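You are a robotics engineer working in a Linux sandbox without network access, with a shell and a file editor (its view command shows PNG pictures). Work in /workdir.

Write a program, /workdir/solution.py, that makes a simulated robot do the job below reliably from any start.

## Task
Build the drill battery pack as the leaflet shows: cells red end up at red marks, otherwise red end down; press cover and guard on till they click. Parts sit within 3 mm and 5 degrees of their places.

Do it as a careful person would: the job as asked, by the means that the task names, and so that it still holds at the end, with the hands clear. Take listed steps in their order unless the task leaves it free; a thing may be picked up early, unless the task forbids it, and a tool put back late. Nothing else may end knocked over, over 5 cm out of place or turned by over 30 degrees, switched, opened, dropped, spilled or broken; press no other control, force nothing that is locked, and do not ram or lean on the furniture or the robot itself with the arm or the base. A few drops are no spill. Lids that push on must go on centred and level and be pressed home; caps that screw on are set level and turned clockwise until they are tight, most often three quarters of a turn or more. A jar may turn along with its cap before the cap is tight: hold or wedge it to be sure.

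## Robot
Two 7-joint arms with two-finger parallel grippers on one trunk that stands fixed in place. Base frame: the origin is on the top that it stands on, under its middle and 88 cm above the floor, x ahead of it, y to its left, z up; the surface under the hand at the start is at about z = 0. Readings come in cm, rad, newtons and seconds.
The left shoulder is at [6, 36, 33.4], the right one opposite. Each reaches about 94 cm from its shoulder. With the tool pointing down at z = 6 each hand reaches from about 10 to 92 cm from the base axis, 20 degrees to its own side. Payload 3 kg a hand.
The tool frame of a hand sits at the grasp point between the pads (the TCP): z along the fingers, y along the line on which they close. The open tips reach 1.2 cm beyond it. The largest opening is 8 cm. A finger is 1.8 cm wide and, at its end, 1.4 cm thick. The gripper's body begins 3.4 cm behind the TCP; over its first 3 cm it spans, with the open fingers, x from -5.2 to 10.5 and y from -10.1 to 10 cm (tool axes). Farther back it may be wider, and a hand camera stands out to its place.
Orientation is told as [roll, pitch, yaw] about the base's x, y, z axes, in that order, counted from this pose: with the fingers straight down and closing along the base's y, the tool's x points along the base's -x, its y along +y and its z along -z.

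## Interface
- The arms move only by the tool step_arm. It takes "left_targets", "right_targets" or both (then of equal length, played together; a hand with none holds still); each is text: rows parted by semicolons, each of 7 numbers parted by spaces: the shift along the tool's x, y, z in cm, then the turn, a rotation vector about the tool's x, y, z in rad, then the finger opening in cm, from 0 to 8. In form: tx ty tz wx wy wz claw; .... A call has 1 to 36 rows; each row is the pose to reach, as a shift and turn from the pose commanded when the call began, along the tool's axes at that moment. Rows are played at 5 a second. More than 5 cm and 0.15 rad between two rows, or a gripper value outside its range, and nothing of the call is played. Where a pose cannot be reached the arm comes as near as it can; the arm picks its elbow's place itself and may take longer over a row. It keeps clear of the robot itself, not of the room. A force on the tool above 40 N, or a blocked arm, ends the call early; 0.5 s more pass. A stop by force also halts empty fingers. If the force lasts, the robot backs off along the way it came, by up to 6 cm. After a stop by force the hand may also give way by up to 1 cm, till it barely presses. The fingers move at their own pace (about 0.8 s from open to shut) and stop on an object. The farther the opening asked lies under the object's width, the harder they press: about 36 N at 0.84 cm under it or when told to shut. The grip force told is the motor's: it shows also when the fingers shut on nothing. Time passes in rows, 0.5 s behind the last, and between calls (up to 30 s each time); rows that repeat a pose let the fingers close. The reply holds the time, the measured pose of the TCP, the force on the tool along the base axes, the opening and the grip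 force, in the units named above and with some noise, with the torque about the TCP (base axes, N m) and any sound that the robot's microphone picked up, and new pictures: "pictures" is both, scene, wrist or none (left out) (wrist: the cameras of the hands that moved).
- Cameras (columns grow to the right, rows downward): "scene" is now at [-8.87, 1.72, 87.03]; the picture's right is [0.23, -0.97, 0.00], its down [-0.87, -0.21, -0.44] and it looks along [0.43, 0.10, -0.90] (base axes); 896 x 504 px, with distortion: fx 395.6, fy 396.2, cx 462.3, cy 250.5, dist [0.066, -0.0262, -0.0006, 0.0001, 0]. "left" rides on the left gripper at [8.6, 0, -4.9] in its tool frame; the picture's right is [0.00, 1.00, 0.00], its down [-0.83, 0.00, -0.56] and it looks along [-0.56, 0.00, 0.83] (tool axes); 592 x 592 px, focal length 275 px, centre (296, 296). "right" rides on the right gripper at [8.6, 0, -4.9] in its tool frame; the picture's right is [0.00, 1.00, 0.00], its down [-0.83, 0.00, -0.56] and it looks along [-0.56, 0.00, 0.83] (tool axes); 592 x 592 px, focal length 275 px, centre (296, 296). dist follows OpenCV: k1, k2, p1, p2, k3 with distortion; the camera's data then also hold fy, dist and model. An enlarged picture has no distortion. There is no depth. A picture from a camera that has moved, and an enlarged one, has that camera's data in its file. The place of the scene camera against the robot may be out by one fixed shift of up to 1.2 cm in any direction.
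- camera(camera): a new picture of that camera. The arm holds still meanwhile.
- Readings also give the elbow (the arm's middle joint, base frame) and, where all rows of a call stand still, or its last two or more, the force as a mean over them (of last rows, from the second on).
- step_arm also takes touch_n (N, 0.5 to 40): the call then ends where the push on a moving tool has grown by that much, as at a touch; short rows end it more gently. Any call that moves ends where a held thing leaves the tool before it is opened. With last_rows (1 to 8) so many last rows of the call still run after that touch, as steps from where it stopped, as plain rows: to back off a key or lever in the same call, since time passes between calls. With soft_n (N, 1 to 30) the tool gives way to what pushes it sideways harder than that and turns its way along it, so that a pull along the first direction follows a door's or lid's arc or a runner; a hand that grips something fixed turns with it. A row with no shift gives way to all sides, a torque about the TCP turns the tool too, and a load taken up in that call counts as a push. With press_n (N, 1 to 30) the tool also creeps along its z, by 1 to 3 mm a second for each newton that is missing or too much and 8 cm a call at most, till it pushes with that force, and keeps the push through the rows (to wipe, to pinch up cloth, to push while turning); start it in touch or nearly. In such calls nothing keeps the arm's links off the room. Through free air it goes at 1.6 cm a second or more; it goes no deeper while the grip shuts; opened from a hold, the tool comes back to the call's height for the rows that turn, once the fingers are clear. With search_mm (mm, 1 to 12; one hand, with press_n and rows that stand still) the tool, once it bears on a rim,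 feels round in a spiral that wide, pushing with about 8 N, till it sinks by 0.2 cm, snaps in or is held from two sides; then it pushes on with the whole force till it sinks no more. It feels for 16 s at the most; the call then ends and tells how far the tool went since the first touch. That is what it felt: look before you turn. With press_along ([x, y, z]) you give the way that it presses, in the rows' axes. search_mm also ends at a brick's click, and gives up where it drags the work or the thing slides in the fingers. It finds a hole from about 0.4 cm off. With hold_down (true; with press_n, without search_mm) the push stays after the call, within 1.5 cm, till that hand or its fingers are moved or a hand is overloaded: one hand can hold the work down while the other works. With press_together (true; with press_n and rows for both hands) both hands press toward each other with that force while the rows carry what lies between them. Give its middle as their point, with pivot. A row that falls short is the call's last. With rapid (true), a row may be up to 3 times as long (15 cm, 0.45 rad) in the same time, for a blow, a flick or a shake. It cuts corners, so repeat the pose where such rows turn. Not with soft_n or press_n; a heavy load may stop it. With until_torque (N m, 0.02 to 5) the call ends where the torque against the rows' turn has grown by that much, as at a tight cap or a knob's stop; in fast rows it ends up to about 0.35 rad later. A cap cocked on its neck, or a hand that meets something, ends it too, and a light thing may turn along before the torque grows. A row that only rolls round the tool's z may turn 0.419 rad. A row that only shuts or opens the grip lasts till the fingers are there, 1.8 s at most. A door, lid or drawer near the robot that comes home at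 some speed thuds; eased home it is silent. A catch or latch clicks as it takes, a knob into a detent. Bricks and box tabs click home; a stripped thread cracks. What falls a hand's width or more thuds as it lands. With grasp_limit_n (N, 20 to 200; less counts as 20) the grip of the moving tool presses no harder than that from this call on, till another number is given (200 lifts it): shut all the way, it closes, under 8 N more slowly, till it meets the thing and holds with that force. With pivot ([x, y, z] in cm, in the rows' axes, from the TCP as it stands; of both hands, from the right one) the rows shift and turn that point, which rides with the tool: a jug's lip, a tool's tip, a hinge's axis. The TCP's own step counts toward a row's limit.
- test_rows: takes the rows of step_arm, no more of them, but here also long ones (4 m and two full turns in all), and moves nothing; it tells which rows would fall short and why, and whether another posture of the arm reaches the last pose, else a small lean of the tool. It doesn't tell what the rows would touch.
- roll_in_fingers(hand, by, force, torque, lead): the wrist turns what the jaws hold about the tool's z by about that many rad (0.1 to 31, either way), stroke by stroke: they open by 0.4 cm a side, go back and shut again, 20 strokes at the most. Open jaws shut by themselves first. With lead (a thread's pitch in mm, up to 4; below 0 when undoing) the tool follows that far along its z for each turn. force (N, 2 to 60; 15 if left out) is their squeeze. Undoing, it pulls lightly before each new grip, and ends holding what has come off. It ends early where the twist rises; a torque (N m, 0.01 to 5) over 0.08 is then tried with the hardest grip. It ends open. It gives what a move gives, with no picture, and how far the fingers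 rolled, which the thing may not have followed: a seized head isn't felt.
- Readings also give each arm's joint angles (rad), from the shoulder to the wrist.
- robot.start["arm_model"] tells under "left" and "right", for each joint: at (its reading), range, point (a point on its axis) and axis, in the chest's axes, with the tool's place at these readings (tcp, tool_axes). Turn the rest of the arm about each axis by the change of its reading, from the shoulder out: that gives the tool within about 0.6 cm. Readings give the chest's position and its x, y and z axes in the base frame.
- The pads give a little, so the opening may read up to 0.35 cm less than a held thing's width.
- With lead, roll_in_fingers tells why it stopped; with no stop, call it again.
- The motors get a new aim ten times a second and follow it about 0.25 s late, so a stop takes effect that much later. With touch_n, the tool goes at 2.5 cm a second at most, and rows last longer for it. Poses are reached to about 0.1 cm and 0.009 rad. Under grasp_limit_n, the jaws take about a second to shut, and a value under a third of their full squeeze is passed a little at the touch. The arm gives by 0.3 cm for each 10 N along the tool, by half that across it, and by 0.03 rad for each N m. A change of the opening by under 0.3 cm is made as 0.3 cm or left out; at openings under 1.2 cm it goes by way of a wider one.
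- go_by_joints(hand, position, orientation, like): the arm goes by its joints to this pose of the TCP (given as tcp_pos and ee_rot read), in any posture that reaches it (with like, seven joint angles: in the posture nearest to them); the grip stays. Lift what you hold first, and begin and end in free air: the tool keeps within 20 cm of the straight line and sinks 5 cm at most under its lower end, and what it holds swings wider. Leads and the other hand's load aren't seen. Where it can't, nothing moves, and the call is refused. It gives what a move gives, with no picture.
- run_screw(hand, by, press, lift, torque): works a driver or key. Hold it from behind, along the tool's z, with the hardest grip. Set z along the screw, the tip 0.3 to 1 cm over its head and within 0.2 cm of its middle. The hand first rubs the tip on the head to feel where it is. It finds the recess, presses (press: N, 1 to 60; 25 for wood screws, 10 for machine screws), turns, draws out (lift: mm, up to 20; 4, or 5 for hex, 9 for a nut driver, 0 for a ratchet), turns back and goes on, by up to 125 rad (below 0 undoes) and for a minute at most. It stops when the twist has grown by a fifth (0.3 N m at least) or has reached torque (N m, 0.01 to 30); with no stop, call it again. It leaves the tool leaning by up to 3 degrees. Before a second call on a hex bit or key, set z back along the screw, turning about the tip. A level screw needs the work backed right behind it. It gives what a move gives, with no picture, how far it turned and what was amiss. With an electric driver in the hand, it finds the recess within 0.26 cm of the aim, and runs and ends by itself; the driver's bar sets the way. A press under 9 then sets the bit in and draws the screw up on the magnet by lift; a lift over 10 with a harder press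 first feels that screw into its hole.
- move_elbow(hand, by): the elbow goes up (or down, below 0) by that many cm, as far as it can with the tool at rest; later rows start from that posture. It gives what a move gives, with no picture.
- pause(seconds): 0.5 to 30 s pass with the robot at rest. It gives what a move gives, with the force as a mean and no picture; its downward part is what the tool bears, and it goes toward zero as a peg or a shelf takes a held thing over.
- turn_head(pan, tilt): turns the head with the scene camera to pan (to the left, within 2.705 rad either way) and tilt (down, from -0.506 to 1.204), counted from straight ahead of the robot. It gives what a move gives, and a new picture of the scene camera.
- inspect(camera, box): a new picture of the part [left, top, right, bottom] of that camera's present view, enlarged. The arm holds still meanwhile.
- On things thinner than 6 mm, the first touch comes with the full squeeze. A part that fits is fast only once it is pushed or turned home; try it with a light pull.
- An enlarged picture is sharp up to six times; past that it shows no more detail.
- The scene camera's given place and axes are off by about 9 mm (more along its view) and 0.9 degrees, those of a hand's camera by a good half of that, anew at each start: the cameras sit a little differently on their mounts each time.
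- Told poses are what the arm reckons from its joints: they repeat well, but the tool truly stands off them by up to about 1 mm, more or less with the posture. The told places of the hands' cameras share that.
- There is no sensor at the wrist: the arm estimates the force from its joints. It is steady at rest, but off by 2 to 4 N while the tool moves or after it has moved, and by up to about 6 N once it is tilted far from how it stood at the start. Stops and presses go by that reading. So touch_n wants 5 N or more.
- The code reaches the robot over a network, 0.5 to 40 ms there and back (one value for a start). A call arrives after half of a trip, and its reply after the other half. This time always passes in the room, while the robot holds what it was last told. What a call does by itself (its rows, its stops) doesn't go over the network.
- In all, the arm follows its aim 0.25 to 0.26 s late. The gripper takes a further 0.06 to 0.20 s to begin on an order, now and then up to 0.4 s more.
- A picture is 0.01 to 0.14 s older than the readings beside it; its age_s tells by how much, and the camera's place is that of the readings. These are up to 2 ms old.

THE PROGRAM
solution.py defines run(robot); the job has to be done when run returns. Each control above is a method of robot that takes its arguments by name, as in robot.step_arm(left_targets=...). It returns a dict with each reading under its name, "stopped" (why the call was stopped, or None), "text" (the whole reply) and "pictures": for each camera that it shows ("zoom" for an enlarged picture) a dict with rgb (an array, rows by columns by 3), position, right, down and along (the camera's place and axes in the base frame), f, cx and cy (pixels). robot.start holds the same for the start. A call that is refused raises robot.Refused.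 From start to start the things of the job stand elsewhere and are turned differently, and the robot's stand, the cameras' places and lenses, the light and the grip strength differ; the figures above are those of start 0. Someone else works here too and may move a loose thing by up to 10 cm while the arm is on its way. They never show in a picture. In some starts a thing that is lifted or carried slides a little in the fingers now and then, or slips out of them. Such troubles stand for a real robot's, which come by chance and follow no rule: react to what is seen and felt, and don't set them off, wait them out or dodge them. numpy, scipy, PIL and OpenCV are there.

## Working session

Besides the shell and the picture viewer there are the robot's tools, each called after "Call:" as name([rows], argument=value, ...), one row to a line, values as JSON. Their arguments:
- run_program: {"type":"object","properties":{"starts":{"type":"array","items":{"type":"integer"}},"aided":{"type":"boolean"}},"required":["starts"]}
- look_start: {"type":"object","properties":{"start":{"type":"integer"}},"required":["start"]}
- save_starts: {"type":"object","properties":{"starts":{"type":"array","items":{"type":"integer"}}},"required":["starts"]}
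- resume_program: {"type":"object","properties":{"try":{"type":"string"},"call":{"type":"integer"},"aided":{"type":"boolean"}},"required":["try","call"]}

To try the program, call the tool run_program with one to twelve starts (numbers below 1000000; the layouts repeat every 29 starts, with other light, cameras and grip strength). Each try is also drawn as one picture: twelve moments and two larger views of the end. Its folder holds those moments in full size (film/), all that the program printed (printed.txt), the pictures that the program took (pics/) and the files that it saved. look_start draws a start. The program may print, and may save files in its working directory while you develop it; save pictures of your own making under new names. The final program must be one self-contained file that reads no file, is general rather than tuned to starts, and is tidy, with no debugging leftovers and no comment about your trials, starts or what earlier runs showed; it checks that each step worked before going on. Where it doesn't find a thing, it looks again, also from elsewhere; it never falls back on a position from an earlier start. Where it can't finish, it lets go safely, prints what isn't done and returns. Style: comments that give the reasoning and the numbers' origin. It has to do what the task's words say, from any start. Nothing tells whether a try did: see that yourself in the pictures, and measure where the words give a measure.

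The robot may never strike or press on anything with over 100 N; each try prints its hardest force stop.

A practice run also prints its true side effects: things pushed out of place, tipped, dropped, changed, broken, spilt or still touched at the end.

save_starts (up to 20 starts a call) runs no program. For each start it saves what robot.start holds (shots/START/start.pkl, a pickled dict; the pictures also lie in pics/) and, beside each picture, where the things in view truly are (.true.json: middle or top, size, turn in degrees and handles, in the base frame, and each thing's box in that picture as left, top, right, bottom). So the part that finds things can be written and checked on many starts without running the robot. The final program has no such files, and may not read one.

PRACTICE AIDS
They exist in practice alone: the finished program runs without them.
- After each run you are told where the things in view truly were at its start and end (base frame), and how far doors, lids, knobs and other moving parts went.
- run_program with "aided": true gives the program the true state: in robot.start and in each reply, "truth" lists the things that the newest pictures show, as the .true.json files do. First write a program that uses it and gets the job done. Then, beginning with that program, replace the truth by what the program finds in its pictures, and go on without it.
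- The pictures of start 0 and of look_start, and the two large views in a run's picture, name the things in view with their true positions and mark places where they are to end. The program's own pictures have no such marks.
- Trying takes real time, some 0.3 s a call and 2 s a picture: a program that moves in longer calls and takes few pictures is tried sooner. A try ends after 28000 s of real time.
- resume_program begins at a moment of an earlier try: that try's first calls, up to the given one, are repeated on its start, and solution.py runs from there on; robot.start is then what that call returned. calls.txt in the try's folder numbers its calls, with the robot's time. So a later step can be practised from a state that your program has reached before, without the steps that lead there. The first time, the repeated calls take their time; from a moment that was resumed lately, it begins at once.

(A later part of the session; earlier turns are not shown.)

```bash
cd /workdir && wc -l src/*.py && cat build.sh && cat src/a_base.py src/b_view.py
```

```text
   124 src/a_base.py
   346 src/b_view.py
   256 src/c_scene.py
   188 src/d_arm.py
    21 src/dev_common.py
    89 src/dev_hooks.py
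    33 src/dev_survey.py
     5 src/dev_sv2.py
    44 src/dev_x1.py
    68 src/dev_x2.py
    31 src/dev_x3.py
    26 src/dev_x4.py
    19 src/dev_x5.py
   240 src/e_plan.py
   546 src/f_job.py
  2036 total
#!/bin/bash
# build.sh [dev files...] ; no argument = final
cd /workdir; cat src/[a-f]_*.py "$@" > solution.py; python -c "import ast;ast.parse(open('solution.py').read())"; wc -l solution.py
"""Build the drill battery pack: back row, front row, link plate, cover, guard.

Lengths are in cm and angles in rad; a pose is a 4 x 4 matrix in the base frame.
All measuring is done with the hand cameras, which are first calibrated on the case.
"""
from collections import namedtuple
from functools import lru_cache
from itertools import product

import cv2
import numpy as np
from scipy import ndimage
from scipy.optimize import least_squares
from scipy.spatial import cKDTree
from scipy.spatial.transform import Rotation

PI = np.pi

# Sizes of the parts, measured by fitting outlines to calibrated pictures. "Half" sizes run from
# the middle. A part's frame lies in the middle of its underside, with x along its length and
# pointing to the end with the tower. The case's frame lies in its top face, the cell's in its
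# middle with z pointing to the red end.
BOARD_TOP = 0.9                     # the job board's thickness; the bench is z = 0
CASE_TOP, CASE_HALF = 3.3, (8.2, 3.8)
PITCH, ROW, POCKET_HALF = 2.64, 2.07, 1.17
MARK_HALF = (1.14, 0.863)           # a red and a white mark together
PIN_X, PIN_TOP = 7.1, 3.3
CELL_R, CELL_HALF, BEVEL = 1.1, 2.15, 0.1
BAND, CONTACT_R = 1.29, (0.88, 0.45)  # where the red starts; the contacts on the green and the red end
PLATE_HALF, PLATE_THICK = (7.7, 3.4), 0.3
TOWER_X, TOWER_HALF, TOWER_TOP = 2.6, (1.3, 1.1), 4.5
COVER_HALF, COVER_TOP = (8.55, 4.15), 5.0
CHIMNEY_HALF, CHIMNEY_BORE, CHIMNEY_TOP = (1.7, 1.5), (1.4, 1.2), 7.2
GUARD_HALF, GUARD_TOP = (1.7, 1.5), 1.5

# Each part as upright prisms: middle (x), half size, corner radius, bottom, top, colour.
SHAPES = {
    'cell': [(0, (CELL_R, CELL_R), CELL_R, -CELL_HALF, CELL_HALF, 'cell')],
    'plate': [(0, PLATE_HALF, 0.43, 0, PLATE_THICK, 'blue'), (TOWER_X, TOWER_HALF, 0.05, PLATE_THICK, TOWER_TOP, 'dark')],
    'cover': [(0, COVER_HALF, 0.52, 0, COVER_TOP, 'red'), (TOWER_X, CHIMNEY_HALF, 0.05, COVER_TOP, CHIMNEY_TOP, 'red')],
    'guard': [(0, GUARD_HALF, 0.1, 0, GUARD_TOP, 'yellow')],
    'case': [(0, (8.5, 4.1), 0.4, -2.4, -1.1, 'dark'), (0, CASE_HALF, 0.4, -1.1, 0, 'dark')]
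            + [(x, (0.3, 0.3), 0.3, 0, PIN_TOP, 'dark') for x in (-PIN_X, PIN_X)],
}
# The wooden fittings in the case's frame: x range, y range and top above the bench.
BOARD = ((-34.5, 34.5), (-7.1, 15.2), BOARD_TOP)
TRAY = ((-33.8, -9.0), (2.6, 12.8), 1.6)
JIG = ((-9.9, 9.9), (-5.4, 5.4), 2.1)

# The hand, from the robot's data sheet.
TIP = 1.2                           # the fingertips reach this far beyond the TCP
DOWN = np.diag([-1.0, 1.0, -1.0])   # the tool's axes at roll, pitch, yaw = 0
CAMERA_PLACE = np.array([8.6, 0.0, -4.9])
CAMERA_AXES = Rotation.from_matrix([[0, -0.8267, -0.5627], [1, 0, 0], [0, -0.5627, 0.8267]]).as_matrix()


class Trouble(Exception):
    """A step did not work out; the text says which."""


# ---------------------------------------------------------------- geometry

def pose(place=(0, 0, 0), axes=np.eye(3)):
    result = np.eye(4)
    result[:3, :3], result[:3, 3] = axes, place
    return result


def shift(x=0.0, y=0.0, z=0.0):
    return pose((x, y, z))


def turn(x=0.0, y=0.0, z=0.0):
    return pose(axes=Rotation.from_rotvec([x, y, z]).as_matrix())


def step(six):
    """The pose made of a shift and a rotation vector."""
    return pose(six[:3], cv2.Rodrigues(np.array(six[3:6], float))[0])


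def between(start, end):
    """The shift and rotation vector from one pose to another, along the first one's axes."""
    change = inverse(start) @ end
    return np.r_[change[:3, 3], Rotation.from_matrix(change[:3, :3]).as_rotvec()]


def inverse(frame):
    return pose(-frame[:3, :3].T @ frame[:3, 3], frame[:3, :3].T)


def apply(frame, points):
    return np.asarray(points, float) @ frame[:3, :3].T + frame[:3, 3]


def apply_all(frames, points):
    return points @ frames[:, :3, :3].transpose(0, 2, 1) + frames[:, None, :3, 3]


def unit(vector):
    return vector / np.maximum(np.linalg.norm(vector, axis=-1, keepdims=True), 1e-9)


def length(vector):
    return float(np.linalg.norm(vector))


def heading(frame):
    return float(np.arctan2(frame[1, 0], frame[0, 0]))


def tool_pose(place, yaw=0.0, pitch=0.0):
    return shift(*place) @ turn(z=yaw) @ turn(y=pitch) @ pose(axes=DOWN)


def at_height(frame, z):
    return shift(z=z - frame[2, 3]) @ frame


def block(xs, ys, zs, gap=0.6):
    """Points that fill the box with these ranges, no farther apart than gap."""
    axes = [np.linspace(low, high, int(np.ceil(abs(high - low) / gap)) + 1) for low, high in (xs, ys, zs)]
    return np.stack(np.meshgrid(*axes, indexing='ij'), -1).reshape(-1, 3)


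# ---------------------------------------------------------------- pictures

def ramp(value, low, high):
    return np.clip((value - low) / (high - low), 0, 1)


def tint(rgb, name):
    """How much white-balanced pixels show a colour, from 0 to 1. Ratios keep shadows out of it."""
    r, g, b = rgb[..., 0] + 6, rgb[..., 1] + 6, rgb[..., 2] + 6     # the 6 damps noise in the dark
    if name == 'green':
        return ramp(g / np.maximum(r, b), 1.08, 1.28)
    if name == 'red':
        return ramp((r - g) / r - 2 * np.maximum(g - b, 0) / r, 0.1, 0.26)
    if name == 'blue':
        return ramp(b / np.maximum(r, 0.9 * g), 1.12, 1.35)
    if name == 'yellow':
        return ramp(g / b, 1.65, 2.05) * ramp(g / r, 0.66, 0.74) * ramp(r / g, 0.92, 1.0)
    if name == 'grey':
        return ramp(np.ptp(rgb, axis=-1) / g, 0.3, 0.2)
    if name == 'cell':
        return np.maximum(tint(rgb, 'green'), tint(rgb, 'red'))
    if name == 'dark':
        return ramp(np.maximum(np.maximum(r, g), b), 100, 70)
    raise ValueError(name)


def finger_blocks(opening):
    """Corners of the pads and of the slanting links behind them, in the tool frame."""
    pad = [(x, y, z) for x in (-0.9, 0.9) for y in (-0.1, 1.4) for z in (-0.9, TIP)]
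    link = [(x, y, z) for x in (-1.0, 1.0) for y, z in ((0.8, -0.9), (1.5, 0.0), (1.2, -3.6), (3.0, -2.4), (3.0, -3.6))]
    return [(np.array(part) + (0, opening / 2, 0)) * (1, side, 1) for part in (pad, link) for side in (1, -1)]


class View:
    """A hand camera's picture, with the pose of the tool that it was taken from."""

    def __init__(self, picture, tool, opening, camera):
        self.raw = picture['rgb']
        self.focal = float(picture['f'])
        self.centre = np.array([picture['cx'], picture['cy']]) - 0.5    # arrays count from a pixel's middle
        self.tool, self.opening, self.camera = tool, opening, camera
        self.cache = {}

    @property
    def frame(self):
        return self.tool @ self.camera.mount

    def pixels(self, local):
        return local[..., :2] / np.maximum(local[..., 2:], 0.3) * self.focal + self.centre

    def project(self, points):
        return self.pixels(apply(inverse(self.frame), points))

    def colours(self, pixels):
        if 'rgb' not in self.cache:
            self.cache['rgb'] = self.raw.astype(np.float32)
        return sample(self.cache['rgb'], pixels) * self.camera.balance

    def layer(self, name):
        if name not in self.cache:
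            layer = tint(self.raw * self.camera.balance, name)
            if name == 'cell':                          # its grey contacts lie within its colours
                layer = np.maximum(layer, ndimage.binary_fill_holes(cv2.dilate(layer, np.ones((3, 3))) > 0.2)
                                   & (cv2.erode(layer, np.ones((3, 3))) < 0.2) & (self.layer('grey') > 0.5))
            self.cache[name] = np.float32(layer)
        return self.cache[name]

    def hue(self):
        """The logarithms of red to green and of green to blue."""
        if 'hue' not in self.cache:
            self.cache['hue'] = -np.diff(np.log(cv2.blur(self.raw * self.camera.balance, (2, 2)) + 6), axis=2)
        return self.cache['hue']

    def region(self, points):
        """1 within the picture of the points' convex hull."""
        mask = np.zeros(self.raw.shape[:2], np.uint8)
        local = apply(inverse(self.frame), points)
        if (local[:, 2] > 0.5).any():
            cv2.fillConvexPoly(mask, cv2.convexHull(np.int32(self.pixels(local[local[:, 2] > 0.5]).round())), 1)
        return mask

    def grid_to_picture(self, corner, grain, z):
        """The homography from a level grid at height z, with rows along x and columns along y."""
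        lens = np.array([[self.focal, 0, self.centre[0]], [0, self.focal, self.centre[1]], [0, 0, 1]])
        return lens @ inverse(self.frame)[:3] @ np.array([[0, grain, corner[0]], [grain, 0, corner[1]], [0, 0, z], [0, 0, 1]])

    def to_grid(self, image, corner, grain, shape, z):
        return cv2.warpPerspective(image, self.grid_to_picture(corner, grain, z), shape[::-1], flags=cv2.WARP_INVERSE_MAP
                                   + (cv2.INTER_NEAREST if image.dtype == np.uint8 else cv2.INTER_LINEAR))

    def from_grid(self, grid, corner, grain, z):
        return cv2.warpPerspective(grid, self.grid_to_picture(corner, grain, z), self.raw.shape[1::-1])

    def open_part(self):
        """1 where the picture is not covered by the hand's own fingers or body."""
        if 'open' not in self.cache:
            body = block((-2.2, 2.2), (-10, 10), (-3.6, -3.4), 20)
            mask = np.float32(sum(self.region(apply(self.tool, part)) for part in finger_blocks(self.opening) + [body]) == 0)
            self.cache['open'] = cv2.erode(mask, np.ones((5, 5)), borderValue=0)
        return self.cache['open']

    def shows(self, pixels):
        return sample(self.open_part(), pixels) > 0.99


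def sample(image, pixels):
    """The image's values at pixel places of any shape; zero outside it."""
    flat = pixels.reshape(-1, 2).astype(np.float32)
    width = 4096                                        # OpenCV's maps must stay under 32767 a side
    padded = np.zeros((-(-max(len(flat), 1) // width) * width, 2), np.float32)
    padded[:len(flat)] = flat
    values = cv2.remap(image, padded.reshape(-1, width, 2), None, cv2.INTER_LINEAR)
    return values.reshape((-1,) + image.shape[2:])[:len(flat)].reshape(pixels.shape[:-1] + image.shape[2:])


class Camera:
    """What is learnt about one hand camera: its pose on the tool and its white balance."""

    def __init__(self):
        self.mount = pose(CAMERA_PLACE, CAMERA_AXES)
        self.balance = np.ones(3, np.float32)


# ---------------------------------------------------------------- outlines and their fit
# An outline is a list of (points, tangents, colour). Seen from the camera, the named colour lies
# to the left of the tangent. 'dark' and 'light' ask for a step in brightness instead.

def rounded_box(middle, half, radius, z, colour, gap=0.4):
    """The rim of a level rounded rectangle, counter-clockwise from above."""
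    points, tangents = [], []
    for quarter in range(4):
        a, b = half if quarter % 2 == 0 else half[::-1]
        along = np.linspace(-1, 1, int(2 * (b - radius) / gap) + 3)[1:-1] * (b - radius)
        arc = np.linspace(0, PI / 2, int(1.6 * radius / gap + 0.5) + 2)[1:-1]
        side = np.r_[np.c_[np.full(len(along), a), along],
                     np.c_[a - radius + radius * np.cos(arc), b - radius + radius * np.sin(arc)]]
        direction = np.r_[np.tile([0, 1], (len(along), 1)), np.c_[-np.sin(arc), np.cos(arc)]]
        spin = turn(z=quarter * PI / 2)[:2, :2].T
        points.append(side @ spin + middle)
        tangents.append(direction @ spin)
    points, tangents = np.concatenate(points), np.concatenate(tangents)
    return np.c_[points, np.full(len(points), z)], np.c_[tangents, np.zeros(len(points))], colour


CASE_OUTLINE = ([rounded_box((k * PITCH, 0), MARK_HALF, 0, 0, 'light') for k in range(-2, 3)]
                + [rounded_box((k * PITCH, y), (POCKET_HALF,) * 2, 0.73, 0, 'dark')
                   for k in range(-2, 3) for y in (-ROW, ROW)]
                + [rounded_box((0, 0), CASE_HALF, 0.4, 0, 'any')])


def corner_points(prism):
    """Points on the rounded corners of a prism's plan."""
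    x, half, radius = prism[:3]
    angles = np.arange(0.025, 2 * PI, 0.05)
    ring = np.c_[np.cos(angles), np.sin(angles)]
    return np.sign(ring) * np.subtract(half, radius) + radius * ring + (x, 0)


def hull_points(prism, frame):
    plan = corner_points(prism)[::4]
    return apply(frame, np.r_[np.c_[plan, np.full(len(plan), prism[3])], np.c_[plan, np.full(len(plan), prism[4])]])


def silhouette(prism, eye):
    """The edges of a prism between the faces that the eye sees and those that it does not."""
    x, half, radius, low, high, colour = prism
    points, tangents, _ = rounded_box((x, 0), half, radius, 0, colour, 0.25 if half[0] < 2 else 0.5)
    facing = np.cross(eye - points, tangents)[:, 2] > 0
    pieces = [(points[facing != seen] + (0, 0, z), tangents[facing != seen] * (way if seen else -way), colour)
              for z, seen, way in ((high, eye[2] > high, 1), (low, eye[2] < low, -1))]
    if facing.any() and high - low > 1:
        plan, heights = corner_points(prism), np.arange(low + 0.25, high - 0.2, 0.25)
        bearing = np.angle(((plan - eye[:2]) @ (1, 1j)) / (x - eye[:2] @ (1, 1j)))
        for spot, way in ((plan[bearing.argmin()], 1), (plan[bearing.argmax()], -1)):
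            pieces.append((np.c_[np.tile(spot, (len(heights), 1)), heights], np.tile((0, 0, way), (len(heights), 1)), colour))
    return pieces


def cell_outline(eye, focal):
    """A cell's bevelled silhouette, the edge of its red band and the contact on the end in view."""
    pieces = silhouette(SHAPES['cell'][0], eye)
    for points, tangents, _ in pieces[:2]:              # of the bevel's two circles the outer one shows
        normals = np.cross(tangents, eye - points)
        narrow = abs(normals[:, 2]) > np.linalg.norm(normals[:, :2], axis=1)
        points *= np.where(narrow[:, None], (1 - BEVEL / CELL_R, 1 - BEVEL / CELL_R, 1), (1, 1, 1 - BEVEL / CELL_HALF))
    points, tangents, _ = rounded_box((0, 0), (CELL_R,) * 2, CELL_R, BAND, 'red', 0.25)
    near = np.cross(unit(eye - points), tangents)[:, 2] > 0.15
    pieces.append((points[near], tangents[near], 'red'))
    end = np.sign(eye[2])
    radius = CONTACT_R[int(end > 0)]
    if (CELL_R - radius) * focal / length(eye) < 3.5:   # so thin a ring round the contact is a blur
        del pieces[int(end < 0)]
    elif abs(eye[2]) - CELL_HALF > 0.3 * length(eye):
        points, tangents, _ = rounded_box((0, 0), (radius,) * 2, radius, end * CELL_HALF, 'cell', 0.25)
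        pieces.append((points, -end * tangents, 'cell'))
    return pieces


def outline_of(kind, eye, focal):
    """A part's outline for an eye at this place in the part's frame."""
    if kind == 'case':
        return CASE_OUTLINE
    if kind == 'cell':
        return cell_outline(eye, focal)
    pieces = [piece for prism in SHAPES[kind] for piece in silhouette(prism, eye)]
    if kind == 'cover':
        pieces.append(rounded_box((TOWER_X, 0), CHIMNEY_BORE, 0, CHIMNEY_TOP, 'dark', 0.25))
    return pieces


def find_edges(view, frame, kind, reach, floor):
    """Looks for the edge of each outline point above the floor, within reach (cm) across it.

    Returns the points in view, the edges' normals in the picture, the edges' places along those
    normals, and which of them were found.
    """
    to_camera = inverse(view.frame) @ frame
    outline = outline_of(kind, inverse(to_camera)[:3, 3], view.focal)
    points = np.concatenate([piece[0] for piece in outline])
    tangents = np.concatenate([piece[1] for piece in outline])
    names = np.concatenate([[piece[2]] * len(piece[0]) for piece in outline])
    local = apply(to_camera, points)
    spots = view.pixels(local)
    along = unit(view.pixels(apply(to_camera, points + 0.01 * tangents)) - spots)
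    normals = along[:, ::-1] * (-1, 1)                  # these point away from the named colour
    keep = (local[:, 2] > 1) & (apply(frame, points)[:, 2] > floor)
    keep &= view.shows(spots + 3 * normals) & view.shows(spots - 3 * normals)
    points, names, spots, along, normals = points[keep], names[keep], spots[keep], along[keep], normals[keep]
    if not keep.any():
        return points, normals, np.zeros(0), np.zeros(0, bool)
    width = np.clip(reach * view.focal / np.median(local[keep, 2]), 2, 40)
    offsets = np.arange(-int(width) - 3, int(width) + 3.1, 0.5)
    across = spots[:, None] + normals[:, None] * offsets[:, None]
    profile = sum(view.colours(across + k * along[:, None]) for k in (-1.5, 0, 1.5)) / 3
    # Steps are taken over 2 px; the colours on both sides are read 2.5 px from the edge.
    strength = np.linalg.norm(profile[:, 7:-3] - profile[:, 3:-7], axis=2)
    inner, outer, offsets = profile[:, :-10], profile[:, 10:], offsets[5:-5]
    fits = np.ones_like(strength)
    for name in set(names):
        rows = names == name
        if name in ('dark', 'light'):
            brighter = inner[rows].max(2) > outer[rows].max(2)
            fits[rows] = brighter == (name == 'light')
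        elif name != 'any':
            fits[rows] = tint(inner[rows], name) * (1 - 0.8 * tint(outer[rows], name))
    peak = (strength[:, 1:-1] >= strength[:, :-2]) & (strength[:, 1:-1] > strength[:, 2:]) & (strength[:, 1:-1] > 5)
    peak &= view.shows(across[:, 6:-6]) & (fits[:, 1:-1] > 0.12)
    merit = peak * np.sqrt(strength[:, 1:-1]) * fits[:, 1:-1] / (1 + (offsets[1:-1] / width) ** 2)
    best, each = merit.argmax(1) + 1, np.arange(len(points))
    before, top, after = (strength[each, best + k] for k in (-1, 0, 1))
    fine = 0.25 * (before - after) / np.minimum(before - 2 * top + after, -1e-6)    # the parabola's crest
    return points, normals, (spots * normals).sum(1) + offsets[best] + fine, merit.max(1) > 0


def fit_part(views, kind, guess, spread, reaches=(0.5, 0.25, 0.12), axes=np.eye(3), floor=-9.0):
    """Moves a part from the guessed pose until its outline lies on the pictures' edges.

    spread tells how far it is expected from there: three shifts and three turns, along axes.
    Returns the pose and the share of the outline in view that has an edge within 0.06 cm or 1 px.
    """
    spread, x, hinge = np.asarray(spread, float), np.zeros(6), pose(guess[:3, 3], axes)
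    part = inverse(hinge) @ guess
    for reach in reaches:
        edges, scale, total = [], [], 0
        for view in views:
            to_hinge = inverse(view.frame) @ hinge
            points, normals, places, found = find_edges(view, hinge @ step(x) @ part, kind, reach, floor)
            edges.append((view, to_hinge, apply(part, points[found]), normals[found], places[found]))
            scale.append(view.focal / apply(to_hinge @ step(x) @ part, points[found])[:, 2])
            total += len(points)
        scale = np.concatenate(scale)
        if len(scale) < 12:
            return guess, 0.0

        def misses(x):
            move = step(x)
            return np.concatenate([(view.pixels(apply(to_hinge @ move, points)) * normals).sum(1) - places
                                   for view, to_hinge, points, normals, places in edges])

        slope = np.array([misses(x + 1e-4 * row) - misses(x) for row in np.eye(6)]).T / 1e-4
        for tolerance in (reach / 2, reach / 4, reach / 6, reach / 6):
            # Cauchy weights. Neighbouring points err together, so each counts as 1 px of noise.
            miss = misses(x)
            weight = 1 / (1 + (miss / np.maximum(tolerance * scale, 0.5)) ** 2)
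            x = x - np.linalg.solve(slope.T * weight @ slope + np.diag(spread ** -2),
                                    slope.T * weight @ miss + x / spread ** 2)
    return hinge @ step(x) @ part, float((abs(misses(x)) < np.maximum(0.06 * scale, 1)).sum() / total)


def calibrate(camera, sightings):
    """Sets the camera's mount so that the sightings (view, case's pose in the camera's frame) agree.

    Returns the level case's pose and the typical disagreement that is left, in cm.
    """
    nominal = pose(CAMERA_PLACE, CAMERA_AXES)
    first = sightings[0][0].tool @ nominal @ sightings[0][1]
    guess = shift(*first[:2, 3], CASE_TOP) @ turn(z=heading(first))
    spots = block((-6, 6), (-3, 3), (0, 0), 6)

    def misses(x):
        case, mount = guess @ step([*x[:3], 0, 0, x[3]]), nominal @ step(x[4:])
        return np.array([np.cross(unit(apply(seen, spots)), apply(inverse(view.tool @ mount) @ case, spots))
                         for view, seen in sightings])

    # The data sheet's mount errors are 5 mm and half a degree; the case's height is known well.
    # A good sighting is right to 0.03, and arcsinh keeps a bad one from counting for much more.
    spread = np.array([2, 2, 0.05, 0.2] + [0.6] * 3 + [0.01] * 3)
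    x = least_squares(lambda x: np.r_[np.arcsinh(misses(x).ravel() / 0.03), x / spread], np.zeros(10), x_scale=spread).x
    camera.mount = nominal @ step(x[4:])
    for view, _ in sightings:
        view.cache.pop('open', None)
    return guess @ step([*x[:3], 0, 0, x[3]]), np.median(np.linalg.norm(misses(x), axis=2))


def find_case(view, around, span):
    """Matches the bright strip of marks on its dark block against the picture, laid flat."""
    grain = 0.15
    ticks = np.arange(-span, span, grain)
    x, y = np.meshgrid(around[0] + ticks, around[1] + ticks, indexing='ij')
    spots = view.project(np.dstack([x, y, np.full_like(x, CASE_TOP)]))
    flat = np.where(view.shows(spots), np.sqrt(view.colours(spots).max(2)), 12).astype(np.float32)
    u, v = np.meshgrid(*[np.arange(-60, 61) * grain] * 2, indexing='ij')
    best = (0.0, None)
    for yaw in np.radians(np.arange(-135, -44, 3)):     # its label faces the robot, give or take
        a, b = u * np.cos(yaw) + v * np.sin(yaw), v * np.cos(yaw) - u * np.sin(yaw)
        face = (abs(a) < CASE_HALF[0] - 0.3) & (abs(b) < CASE_HALF[1] - 0.3)
        marks = (abs(a) < 2.5 * PITCH) & (abs(b) < MARK_HALF[1]) & (abs((a / PITCH + 0.5) % 1 - 0.5) < MARK_HALF[0] / PITCH)
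        pattern = np.where(face, marks - marks[face].mean(), 0).astype(np.float32)
        mean, power = (cv2.filter2D(image, -1, np.float32(face / face.sum())) for image in (flat, flat ** 2))
        match = cv2.filter2D(flat, -1, pattern / length(pattern)) / np.sqrt(face.sum() * (power - mean ** 2 + 1))
        spot = np.unravel_index(match.argmax(), match.shape)
        if match[spot] > best[0]:
            best = (match[spot], shift(x[spot], y[spot], CASE_TOP) @ turn(z=yaw))
    return best[1] if best[0] > 0.6 else None


def mark_colours(views, case):
    """The colour of each pocket's mark, by (column, row); read beside its printed sign."""
    colours = {}
    for column, row in product(range(-2, 3), (-1, 1)):
        spots = apply(case, [(column * PITCH + x, row * 0.43, 0) for x in (-0.8, -0.65, 0.65, 0.8)])
        seen = [view.colours(view.project(spots))[view.shows(view.project(spots))] for view in views]
        colours[column, row] = np.median(np.concatenate(seen), axis=0)
    return colours
```

```bash
cd /workdir && cat src/c_scene.py
```

```text
# ---------------------------------------------------------------- finding the parts

CORNER, EXTENT = np.array([4.0, -46.0]), np.array([60.0, 116.0])    # the stretch of bench that the arms work on
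COUNTS = {'cover': 1, 'plate': 1, 'guard': 1, 'cell': 10}


class Part:
    def __init__(self, kind, frame):
        self.kind, self.frame = kind, frame

    @property
    def upright(self):
        return abs(self.frame[2, 2]) > 0.97


def probes(kind, grow):
    """A few rings of points round a part's main body, this far outside its walls."""
    _, half, radius, low, high, _ = SHAPES[kind][0]
    heights = np.linspace(low + 0.2 * (high - low), high - 0.1, 2 if high - low < 2 else 3)
    return np.concatenate([rounded_box((0, 0), np.add(half, grow), max(radius + grow, 0), z, '', 0.6 * half[1])[0]
                           for z in heights])


def lays(kind):
    """The ways in which a part may rest, turned in steps; halfway up, they serve for bench and board."""
    if kind == 'cell':
        ways = [shift(z=CELL_HALF)] + [shift(z=CELL_R) @ turn(z=yaw) @ turn(y=PI / 2) for yaw in np.arange(0, PI, PI / 10)]
    else:
        ways = [turn(z=yaw) for yaw in (np.arange(0, PI / 2, PI / 10) if kind == 'guard' else np.arange(0, PI, PI / 30))]
    return [shift(z=BOARD_TOP / 2) @ way for way in ways]


def guesses(views, kind):
    """Poses, the best first, at which the part's inside has its colour in all views and its outside not."""
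    grain, rise = 0.3, 0.45
    shape = tuple(int(n) for n in EXTENT / grain)
    colour, top = SHAPES[kind][0][5], SHAPES[kind][0][4] - SHAPES[kind][0][3] + BOARD_TOP
    images = [np.dstack([view.layer(colour) * view.open_part(), view.open_part()]) for view in views]
    sums = np.array([sum(view.to_grid(image, CORNER, grain, shape, z) for view, image in zip(views, images))
                     for z in np.arange(0, top + rise, rise)])
    volume = sums[..., 0] / np.maximum(sums[..., 1], 2)     # one view alone proves nothing
    found = []
    for lay in lays(kind):
        middle = apply(lay, probes(kind, -0.3))[:, 2].mean()
        spots = np.argwhere(cv2.blur(volume[int(round(middle / rise))], (9, 9) if kind == 'plate' else (3, 3)) > 0.45)
        score = np.zeros(shape, np.float32)
        for grow, weight in ((-0.3, 1), (0.45, -0.6)):
            x, y, z = np.round(apply(lay, probes(kind, grow)) / (grain, grain, rise)).astype(int).T
            score[tuple(spots.T)] += weight * volume[np.clip(z, 0, len(volume) - 1), np.clip(spots[:, :1] + x, 0, shape[0] - 1),
                                                     np.clip(spots[:, 1:] + y, 0, shape[1] - 1)].mean(1)
        peaks = np.argwhere((score > 0.35) & (score == cv2.dilate(score, np.ones((7, 7)))))
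        found += [(score[tuple(peak)], shift(*(CORNER + peak * grain)) @ lay) for peak in peaks]
    return [frame for _, frame in sorted(found, key=lambda each: -each[0])]


def shown(views, points, colour):
    """The share of these points that have the colour, in the views that hold them."""
    values = [sample(view.layer(colour), view.project(points))[view.shows(view.project(points))] for view in views]
    return np.concatenate(values + [[0]]).mean()


def ring(radius, z):
    return rounded_box((0, 0), (radius, radius), radius, z, '')[0]


def redness(views, frame):
    """How red the end of a cell looks that its z points to."""
    return shown(views, apply(frame, ring(0.85, CELL_HALF - 0.3)), 'red')


def red_end_first(views, frame):
    """The cell's pose with z toward its red end. Of a standing cell only the upper end is sure to show."""
    other = frame @ turn(x=PI)
    return frame if redness(views, frame) > (0.4 if frame[2, 2] > 0.7 else redness(views, other)) else other


def bare_wood(view, on_board, bench, board):
    """Where a picture shows the bench or the board, given their hues.

    Shade, glare and warm sunlight only scale a hue: the bench's by 0.75 to 2.1. Paper stays under 0.7.
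    """
    hue = view.hue()

    def like(reference, low, high):
        scale = hue @ reference / (reference @ reference)
        return (scale > low) & (scale < high) & (np.linalg.norm(hue - scale[..., None] * reference, axis=2) < 0.06)

    return like(bench, 0.72, 2.1) | on_board & like(board, 0.7, 1.22)


class Scene:
    """What is known of the bench: the case, the loose parts, and a height map of all other things."""

    GRAIN = 0.15
    LEVELS = np.r_[0.25:10:0.25, 10:18.1:1]             # close together where the hand passes
    TALL = 33.0                                         # taken for what reaches the top level

    def __init__(self, case):
        self.case, self.parts = case, []
        self.packed = {}                                # the parts that are in the pack, by step
        self.shape = tuple(int(n) for n in EXTENT / self.GRAIN)
        self.places = CORNER + self.GRAIN * np.indices(self.shape).transpose(1, 2, 0)
        self.free = np.tile(self.inside(BOARD, self.places), (len(self.LEVELS), 1, 1))    # the board holds only the job
        self.votes = np.zeros(self.shape + (2,))        # how many views show each spot as wood, and how many hold it
        self.hues, self.others = None, None

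    def inside(self, fitting, places, margin=0.0):
        (x0, x1), (y0, y1), _ = fitting
        x, y = np.moveaxis((np.asarray(places)[..., :2] - self.case[:2, 3]) @ self.case[:2, :2], -1, 0)
        return (x > x0 - margin) & (x < x1 + margin) & (y > y0 - margin) & (y < y1 + margin)

    def settle(self, views, kind, guess):
        """Fits a part from a rough guess. Returns the pose and the share of its outline that was found.

        The guess may be turned by a half or a quarter. Lying level is preferred to leaning.
        """
        views = [view for view in views if view.shows(view.project(guess[:3, 3]))]
        place, standing = guess[:3, 3], kind == 'cell' and abs(guess[2, 2]) > 0.7
        base = BOARD_TOP * self.inside(BOARD, place, 0.5)
        if kind != 'cell':
            levels = [shift(*place[:2], base) @ turn(z=heading(guess) + by) for by in (0, PI / 2 if kind == 'guard' else PI)]
        elif standing:
            levels = [red_end_first(views, shift(*place[:2], base + CELL_HALF))]
        else:
            along = turn(z=np.arctan2(guess[1, 2], guess[0, 2])) @ turn(y=PI / 2)
            levels = [red_end_first(views, shift(*place[:2], base + CELL_R) @ along)]
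        floor = TRAY[2] + 0.3 if standing and self.inside(TRAY, place) else -9
        reaches = (0.7, 0.35, 0.2, 0.12)
        fits = [fit_part(views, kind, level, [0.5, 0.5, 0.03, 0.004, 0.004, 0.15], reaches, floor=floor) for level in levels]
        if not standing and max(share for _, share in fits) < 0.8:
            leans = [turn(x, y) for x, y in ((0.3, 0), (-0.3, 0), (0, 0.3), (0, -0.3))] if kind == 'guard' else [np.eye(4)]
            for level, lean in product(levels, leans):
                start = shift(*place[:2], level[2, 3] - base + BOARD_TOP / 2) @ lean @ pose(axes=level[:3, :3])
                frame, share = fit_part(views, kind, start, [0.5, 0.5, 0.5, 0.15, 0.15, 0.15], reaches)
                fits.append((frame, share - 0.08))
        return max(fits, key=lambda fit: fit[1])

    def refit(self, view, part):
        """Fits a known part to one close view; what rests level keeps its height."""
        standing = part.kind == 'cell' and part.upright
        level = standing or abs(part.frame[2, 2] - (part.kind != 'cell')) < (0.03 if part.kind == 'cell' else 0.0002)
        floor = TRAY[2] + 0.3 if standing and self.inside(TRAY, part.frame[:3, 3]) else -9
        spread = [0.4, 0.4, 0.03, 0.004, 0.004, 0.1] if level else [0.4, 0.4, 0.12, 0.04, 0.04, 0.1]
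        return fit_part([view], part.kind, part.frame, spread, (0.6, 0.3, 0.15, 0.1), floor=floor)

    def find(self, views, kind, count):
        """Adds up to count parts of this kind that the views show."""
        tried = [part.frame[:3, 3] for part in self.parts if part.kind == kind]
        for guess in guesses(views, kind):
            if count == 0 or len(tried) > 25:
                break
            if any(length(guess[:2, 3] - place[:2]) < 1.9 for place in tried):
                continue
            if self.inside(JIG, guess[:3, 3], -1):      # that is the pack itself
                continue
            if kind == 'cell' and shown(views, apply(guess, probes(kind, -0.3)), 'green') < 0.04:
                continue
            frame, share = self.settle(views, kind, guess)
            tried.append(guess[:3, 3])
            if kind == 'cell' and frame[2, 2] > -0.7 and redness(views, frame) < 0.3:
                continue
            if share > (0.45 if kind == 'cell' else 0.55):  # wrong guesses score about 0.3, right ones 0.8
                self.parts.append(Part(kind, frame))
                count -= 1

    def carve(self, views):
        """Marks as free all the air that a camera has looked through, onto bare wood or a known part."""
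        board = apply(at_height(self.case, BOARD_TOP), block(*BOARD[:2], (0, 0), 1))
        around = apply(at_height(self.case, 0), block(*np.add(BOARD[:2], (-6, 6)), (0, 0), 1))
        if self.hues is None:                           # most of the board, and of the strip round it, is bare
            self.hues = [np.median(np.concatenate([sample(view.hue(), view.project(spots))[view.shows(view.project(spots))]
                                                   for view in views]), axis=0)
                         for spots in (around[~self.inside(BOARD, around, 1)], board[~self.inside(TRAY, board)])]
        woods = [bare_wood(view, view.region(board) > 0, *self.hues) for view in views]
        for view, wood in zip(views, woods):
            self.votes += view.to_grid(np.dstack([wood * view.open_part(), view.open_part()]), CORNER, self.GRAIN, self.shape, 0)
        # Glossy things mirror the wood, but each view finds that image at another spot of the bench.
        doubted = np.float32(self.votes[..., 0] < np.minimum(2.5, 0.45 * self.votes[..., 1]))
        doubted = cv2.erode(doubted, np.ones((5, 5)))
        for view, wood in zip(views, woods):
            clear = wood & (view.from_grid(doubted, CORNER, self.GRAIN, 0) < 0.5)
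            for part in self.parts:
                for prism in SHAPES[part.kind]:
                    clear |= (view.region(hull_points(prism, part.frame)) > 0) & (view.layer(prism[5]) > 0.3)
            # Specks and seams up to 4 px wide are no things.
            clear = cv2.morphologyEx(np.uint8(clear), cv2.MORPH_CLOSE, np.ones((5, 5))) * np.uint8(view.open_part())
            for z, free in zip(self.LEVELS, self.free):
                free |= view.to_grid(clear, CORNER, self.GRAIN, self.shape, z) > 0
        tops = np.r_[self.TALL, self.LEVELS[:0:-1]]     # by the highest level that is filled, counted from above
        heights = np.where(self.free.all(0), 0, tops[np.argmin(self.free[::-1], axis=0)])
        # Nor are needles. What is left grows by one more grain, as blur lets each view carve a little too much.
        self.others = cv2.dilate(cv2.erode(np.float32(heights), np.ones((5, 5))), np.ones((7, 7)))


@lru_cache(maxsize=None)
def skin(kind, gap):
    """Points all over a part's faces, about gap apart."""
    rings = []
    for x, half, radius, low, high, _ in SHAPES[kind]:
        walls = [(0, z) for z in np.linspace(low, high, int((high - low) / gap) + 2)]
        for inset, z in walls + list(product(np.arange(0, min(half), gap), (low, high))):
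            rings.append(rounded_box((x, 0), np.subtract(half, inset), max(radius - inset, 0), z, '', gap)[0])
    return np.concatenate(rings)


def finger_points(opening):
    """Points on the pads and on the links that slant outward behind them, in the tool frame."""
    slant = block((-1, 1), (1.4, 1.4), (-3.4, -0.5), 0.7)
    slant[:, 1] -= 0.55 * (slant[:, 2] + 0.5)
    one = np.r_[block((-0.9, 0.9), (0, 1.4), (-0.9, TIP), 0.7), slant] + (0, opening / 2, 0)
    return np.r_[one, one * (1, -1, 1)]


# The rest of the hand, measured in the other hand's pictures: the body's underside and walls, the
# box on its back, the camera on its bracket, and the flange.
HAND_POINTS = np.concatenate(
    [block((-1.9, 1.9), (-10.1, 10.1), (-3.4, -3.4), 0.8)]
    + [block((x, x), (-10.1, 10.1), (z, z), 1.0) for half, z in ((2.4, -5), (3.2, -8), (3.2, -10)) for x in (-half, half)]
    + [block((-5.2, -2), (-1.6, 1.6), (-4.4, -4.4), 0.8), block((-5.2, -5.2), (-1.6, 1.6), (-8, -4.4), 0.8),
       apply(pose(CAMERA_PLACE, CAMERA_AXES), block((-1.2, 1.2), (-1.2, 1.2), (-1.8, 0), 0.9)), block((3, 8), (0, 0), (-6, -6))]
    + [rounded_box((0, 0), (r, r), r, z, '', 1.5)[0] for r, z in ((4.5, -10.3), (8, -12.5), (8, -15))])


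class Chart:
    """The heights of everything on the bench, widened by a few margins.

    Nothing counts as open underneath, so a pose that is clear can be reached straight from above.
    """

    MARGINS = (0.15, 0.3, 0.6, 1.2, 2.1)

    def __init__(self, scene, lifted=()):
        self.grain, heights = scene.GRAIN, scene.others.copy()
        for fitting in (BOARD, TRAY, JIG):
            heights = np.maximum(heights, np.float32(fitting[2] * scene.inside(fitting, scene.places)))
        self.shape = heights.shape
        for part in [Part('case', scene.case), *scene.packed.values(), *(part for part in scene.parts if part not in lifted)]:
            points = apply(part.frame, skin(part.kind, 0.1))
            np.maximum.at(heights.reshape(-1), self.index(points), np.float32(points[:, 2]))
        self.layers = []
        for more in np.diff(self.MARGINS, prepend=0):
            size = 2 * int(round(more / self.grain)) + 1
            heights = cv2.dilate(heights, cv2.getStructuringElement(cv2.MORPH_ELLIPSE, (size, size)))
            self.layers.append(heights.reshape(-1))

    def index(self, points):
        cells = np.int32((points[..., :2] - CORNER) / self.grain + 0.5)
        return np.clip(cells[..., 0], 0, self.shape[0] - 1) * self.shape[1] + np.clip(cells[..., 1], 0, self.shape[1] - 1)

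    def room(self, points, headroom=0.8):
        """How many of the margins each set of points keeps: sideways, and times headroom upward."""
        index = self.index(points)
        return sum((points[..., 2] - layer[index]).min(-1) > 0.1 + headroom * margin
                   for layer, margin in zip(self.layers, self.MARGINS))
```

```bash
cd /workdir && cat src/d_arm.py
```

```text
# ---------------------------------------------------------------- the arms

LINK_SKIN = 6.5 * unit(block((-1, 1), (-1, 1), (-1, -0.01), 0.7))   # the links are about 13 cm thick


def spins(axis, angles):
    return Rotation.from_rotvec(np.outer(np.nan_to_num(angles), axis))


def angle_about(axis, start, end):
    """The angle about an axis from one direction to another."""
    return np.arctan2(np.cross(start, end) @ axis, (start * end).sum(-1) - (start @ axis) * (end @ axis))


def two_turns(outer, inner, start, end, flip):
    """The angles about two square axes that bring start to end; flip picks one of two answers."""
    a, b = end @ outer, start @ inner
    c = flip * np.sqrt((end ** 2).sum(-1) - a ** 2 - b ** 2)
    halfway = a[..., None] * outer + np.asarray(b)[..., None] * inner + c[..., None] * np.cross(outer, inner)
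    return angle_about(outer, halfway, end), angle_about(inner, start, halfway)


class Arm:
    """One arm: its kinematics, its moves and its camera."""

    def __init__(self, robot, side):
        self.robot, self.side, self.camera = robot, side, Camera()
        model = robot.start['arm_model'][side]
        chest = pose(robot.start['chest position'], np.array(robot.start['chest axes']).T)
        self.rest, (self.low, self.high) = np.array(model['at']), np.array(model['range']).T
        self.pivots, self.axes = apply(chest, model['point']), unit(np.array(model['axis']) @ chest[:3, :3].T)
        self.rest_tool = chest @ pose(model['tcp'], Rotation.from_matrix(np.array(model['tool_axes']).T).as_matrix())
        self.flange = apply(inverse(self.rest_tool), self.pivots[6])    # in the tool frame
        self.clicks = 0                                 # how many the microphone has heard in this arm's moves
        self.note(robot.start)
        self.aim, self.grip = self.tool, 8.0
        self.load, self.hold = None, None               # the part in the fingers, and how they hold it
        self.case, self.parked = None, False            # the case's pose as this arm has measured it

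    def note(self, reply):
        side = self.side
        self.tool = pose(reply[side + '_tcp_pos'], Rotation.from_euler('xyz', reply[side + '_ee_rot']).as_matrix() @ DOWN)
        self.joints, self.opening = np.array(reply[side + '_joint angles']), reply[side + '_opening']
        self.reply = reply
        self.clicks += any(line.startswith('heard') and ('snap' in line or 'click' in line) for line in reply['text'].split('\n'))

    # -- kinematics

    def forward(self, joints):
        """Tool poses, joint pivots and joint axes for a batch of postures."""
        count = len(joints)
        spin, move = np.tile(np.eye(3), (count, 1, 1)), np.zeros((count, 3))
        pivots, axes = np.zeros((count, 7, 3)), np.zeros((count, 7, 3))
        for k, (pivot, axis) in enumerate(zip(self.pivots, self.axes)):
            pivots[:, k], axes[:, k] = spin @ pivot + move, spin @ axis
            spin = spin @ Rotation.from_rotvec(np.outer(joints[:, k] - self.rest[k], axis)).as_matrix()
            move = pivots[:, k] - spin @ pivot
        tools = np.tile(np.eye(4), (count, 1, 1))
        tools[:, :3, :3], tools[:, :3, 3] = spin @ self.rest_tool[:3, :3], spin @ self.rest_tool[:3, 3] + move
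        return tools, pivots, axes

    def postures(self, goal):
        """All postures that reach a pose, in closed form, for every 0.04 rad of the last joint.

        Axes 1 to 3 meet in the shoulder and axes 5 and 6 in the wrist. So the distance between
        the two gives joint 4, the shoulder's bearing from the hand gives 5 and 6, and the turn
        that is left gives 1 to 3.
        """
        axes, (shoulder, elbow, wrist, flange) = self.axes, self.pivots[[0, 3, 4, 6]]
        change = goal @ inverse(self.rest_tool)
        q7 = np.tile(np.arange(self.low[6], self.high[6], 0.04) - self.rest[6], 4)
        flips = np.repeat([[1, 1], [1, -1], [-1, 1], [-1, -1]], len(q7) // 4, axis=0).T
        seen = spins(axes[6], q7).apply(apply(inverse(change), shoulder) - flange) + flange - wrist
        upper, lower = shoulder - elbow, wrist - elbow
        with np.errstate(invalid='ignore'):             # NaN marks what is out of reach
            bend = np.arccos((upper @ upper + lower @ lower - (seen ** 2).sum(1)) / (2 * length(upper) * length(lower)))
            now = angle_about(axes[3], upper, lower) % (2 * PI)
            q4 = 2 * PI - bend - now
            q5, q6 = two_turns(axes[4], axes[5], seen, spins(axes[3], -q4).apply(upper) - lower, flips[0])
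            left = Rotation.from_matrix(change[:3, :3]) * (
                spins(axes[3], q4) * spins(axes[4], q5) * spins(axes[5], q6) * spins(axes[6], q7)).inv()
            q1, q2 = two_turns(axes[0], axes[1], axes[2], left.apply(axes[2]), flips[1])
            q3 = angle_about(axes[2], axes[1], ((spins(axes[0], q1) * spins(axes[1], q2)).inv() * left).apply(axes[1]))
            joints = (np.c_[q1, q2, q3, q4, q5, q6, q7] + self.rest - self.low) % (2 * PI) + self.low
            return joints[((joints > self.low + 0.04) & (joints < self.high - 0.04)).all(1)]

    def strain(self, joints):
        """How far postures are from easy ones.

        Easy means elbow up, not stretched out, and 0.3 rad of room to every stop, for closer to
        a stop the arm starts to swing its elbow on its own.
        """
        _, q2, q3, q4, q5, _, _ = joints.T
        crowded = np.maximum(0.3 - np.minimum(self.high - joints, joints - self.low), 0)
        return ((1.5 * np.sin(q2) * np.sin(q3)) ** 2 + (0.8 * q3) ** 2 + (0.4 * q5) ** 2
                + (5 * np.maximum(1.1 - q4, 0)) ** 2 + ((8 * crowded) ** 2).sum(-1))

    def posture(self, goal, near=None, chart=None):
        """The easiest posture for a pose, near a given one and clear of what the chart shows, or None."""
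        choice = self.postures(goal)
        choice = choice[np.argsort(self.strain(choice) + (0 if near is None else 3 * ((choice - near) ** 2).sum(1)))[:30]]
        if chart and len(choice):
            choice = choice[chart.room(self.link_points(choice)) > 1]
        return choice[0] if len(choice) else None

    def link_points(self, joints):
        """Points under and beside the wrist and the forearm, for a batch of postures."""
        _, pivots, axes = self.forward(joints)
        elbow, wrist, flange = pivots[:, 3], pivots[:, 4], pivots[:, 6]
        middles = [flange, wrist, wrist + 6 * axes[:, 5], wrist - 6 * axes[:, 5]] + [wrist + k * (elbow - wrist) for k in (0.25, 0.5)]
        return (np.stack(middles, 1)[:, :, None] + LINK_SKIN).reshape(len(joints), -1, 3)

    # -- moves

    def rows(self, goals, pace, hold=0):
        """Rows along straight lines through the goals, pace cm a row at most."""
        poses, last = [], self.aim
        for goal in goals:
            way = between(last, goal)
            count = max(1, int(np.ceil(max(length(way[:3]) / pace, length(way[3:]) / 0.13))))
            poses += [last @ step(way * (k + 1) / count) for k in range(count)]
            last = goal
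        return poses + [last] * hold

    def text(self, poses):
        return {self.side + '_targets': ';'.join(' '.join('%.4f' % v for v in (*between(self.aim, row), self.grip))
                                                 for row in poses)}

    def can_glide(self, *goals):
        return 'fall short' not in self.robot.test_rows(**self.text(goals))['text']

    def glide(self, *goals, pace=3.0, hold=0, **options):
        """Straight moves. Returns whether the tool got there without a stop."""
        poses = self.rows(goals, pace, hold)
        for first in range(0, len(poses), 36):
            part = poses[first:first + 36]
            self.note(self.robot.step_arm(**self.text(part), **options))
            arrived = not self.reply['stopped'] and 'out of reach' not in self.reply['text']
            # Rows count from the commanded pose, which is only known while the tool follows it.
            lag = between(part[-1], self.tool)
            self.aim = part[-1] if arrived and length(lag[:3]) < 0.2 and length(lag[3:]) < 0.015 else self.tool
            if not arrived:
                return False
        return True

    def push(self, force, rows, **options):
        """Presses straight down for so many rows."""
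        self.note(self.robot.step_arm(**self.text([self.aim] * rows), press_n=force,
                                      press_along=(-self.aim[2, :3]).tolist(), **options))
        self.aim = self.tool

        self.grip = opening
        self.glide(self.aim, hold=1)

    def swing(self, goal, joints):
        """A move by joints. Returns whether the tool got there, or None if the robot refused the move."""
        axes = goal[:3, :3] @ DOWN
        yaw = heading(axes)
        level = turn(z=-yaw)[:3, :3] @ axes
        angles = np.arctan2(-level[1, 2], level[1, 1]), np.arctan2(-level[2, 0], level[0, 0]), yaw
        try:
            self.note(self.robot.go_by_joints(hand=self.side, position=goal[:3, 3].tolist(), like=joints.tolist(),
                                              orientation=[float(angle) for angle in angles]))
        except self.robot.Refused:
            return None
        arrived = length(between(goal, self.tool)[:3]) < 0.3 and not self.reply['stopped']
        self.aim = goal if arrived else self.tool
        return arrived

    def look(self, points=None):
        """A picture: the whole view, or enlarged to just hold these points."""
        if points is None:
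            picture = self.robot.camera(camera=self.side)['pictures'][self.side]
        else:
            whole = self.robot.start['pictures'][self.side]
            size = whole['rgb'].shape[0]
            spots = View(whole, self.tool, self.opening, self.camera).project(points)
            half = int(np.clip(np.ptp(spots, axis=0).max() / 2 + 5, size / 8, size / 2))
            x, y = np.clip((spots.min(0) + spots.max(0)) / 2, half, size - half).astype(int).tolist()
            picture = self.robot.inspect(camera=self.side, box=[x - half, y - half, x + half, y + half])['pictures']['zoom']
        return self.view(picture)

    def view(self, picture):
        # The camera's told axes have more digits than the tool's, so they give the tool's turn.
        axes = Rotation.from_matrix(np.array([picture['right'], picture['down'], picture['along']]).T).as_matrix()
        return View(picture, pose(self.tool[:3, 3], axes @ CAMERA_AXES.T), self.opening, self.camera)
```

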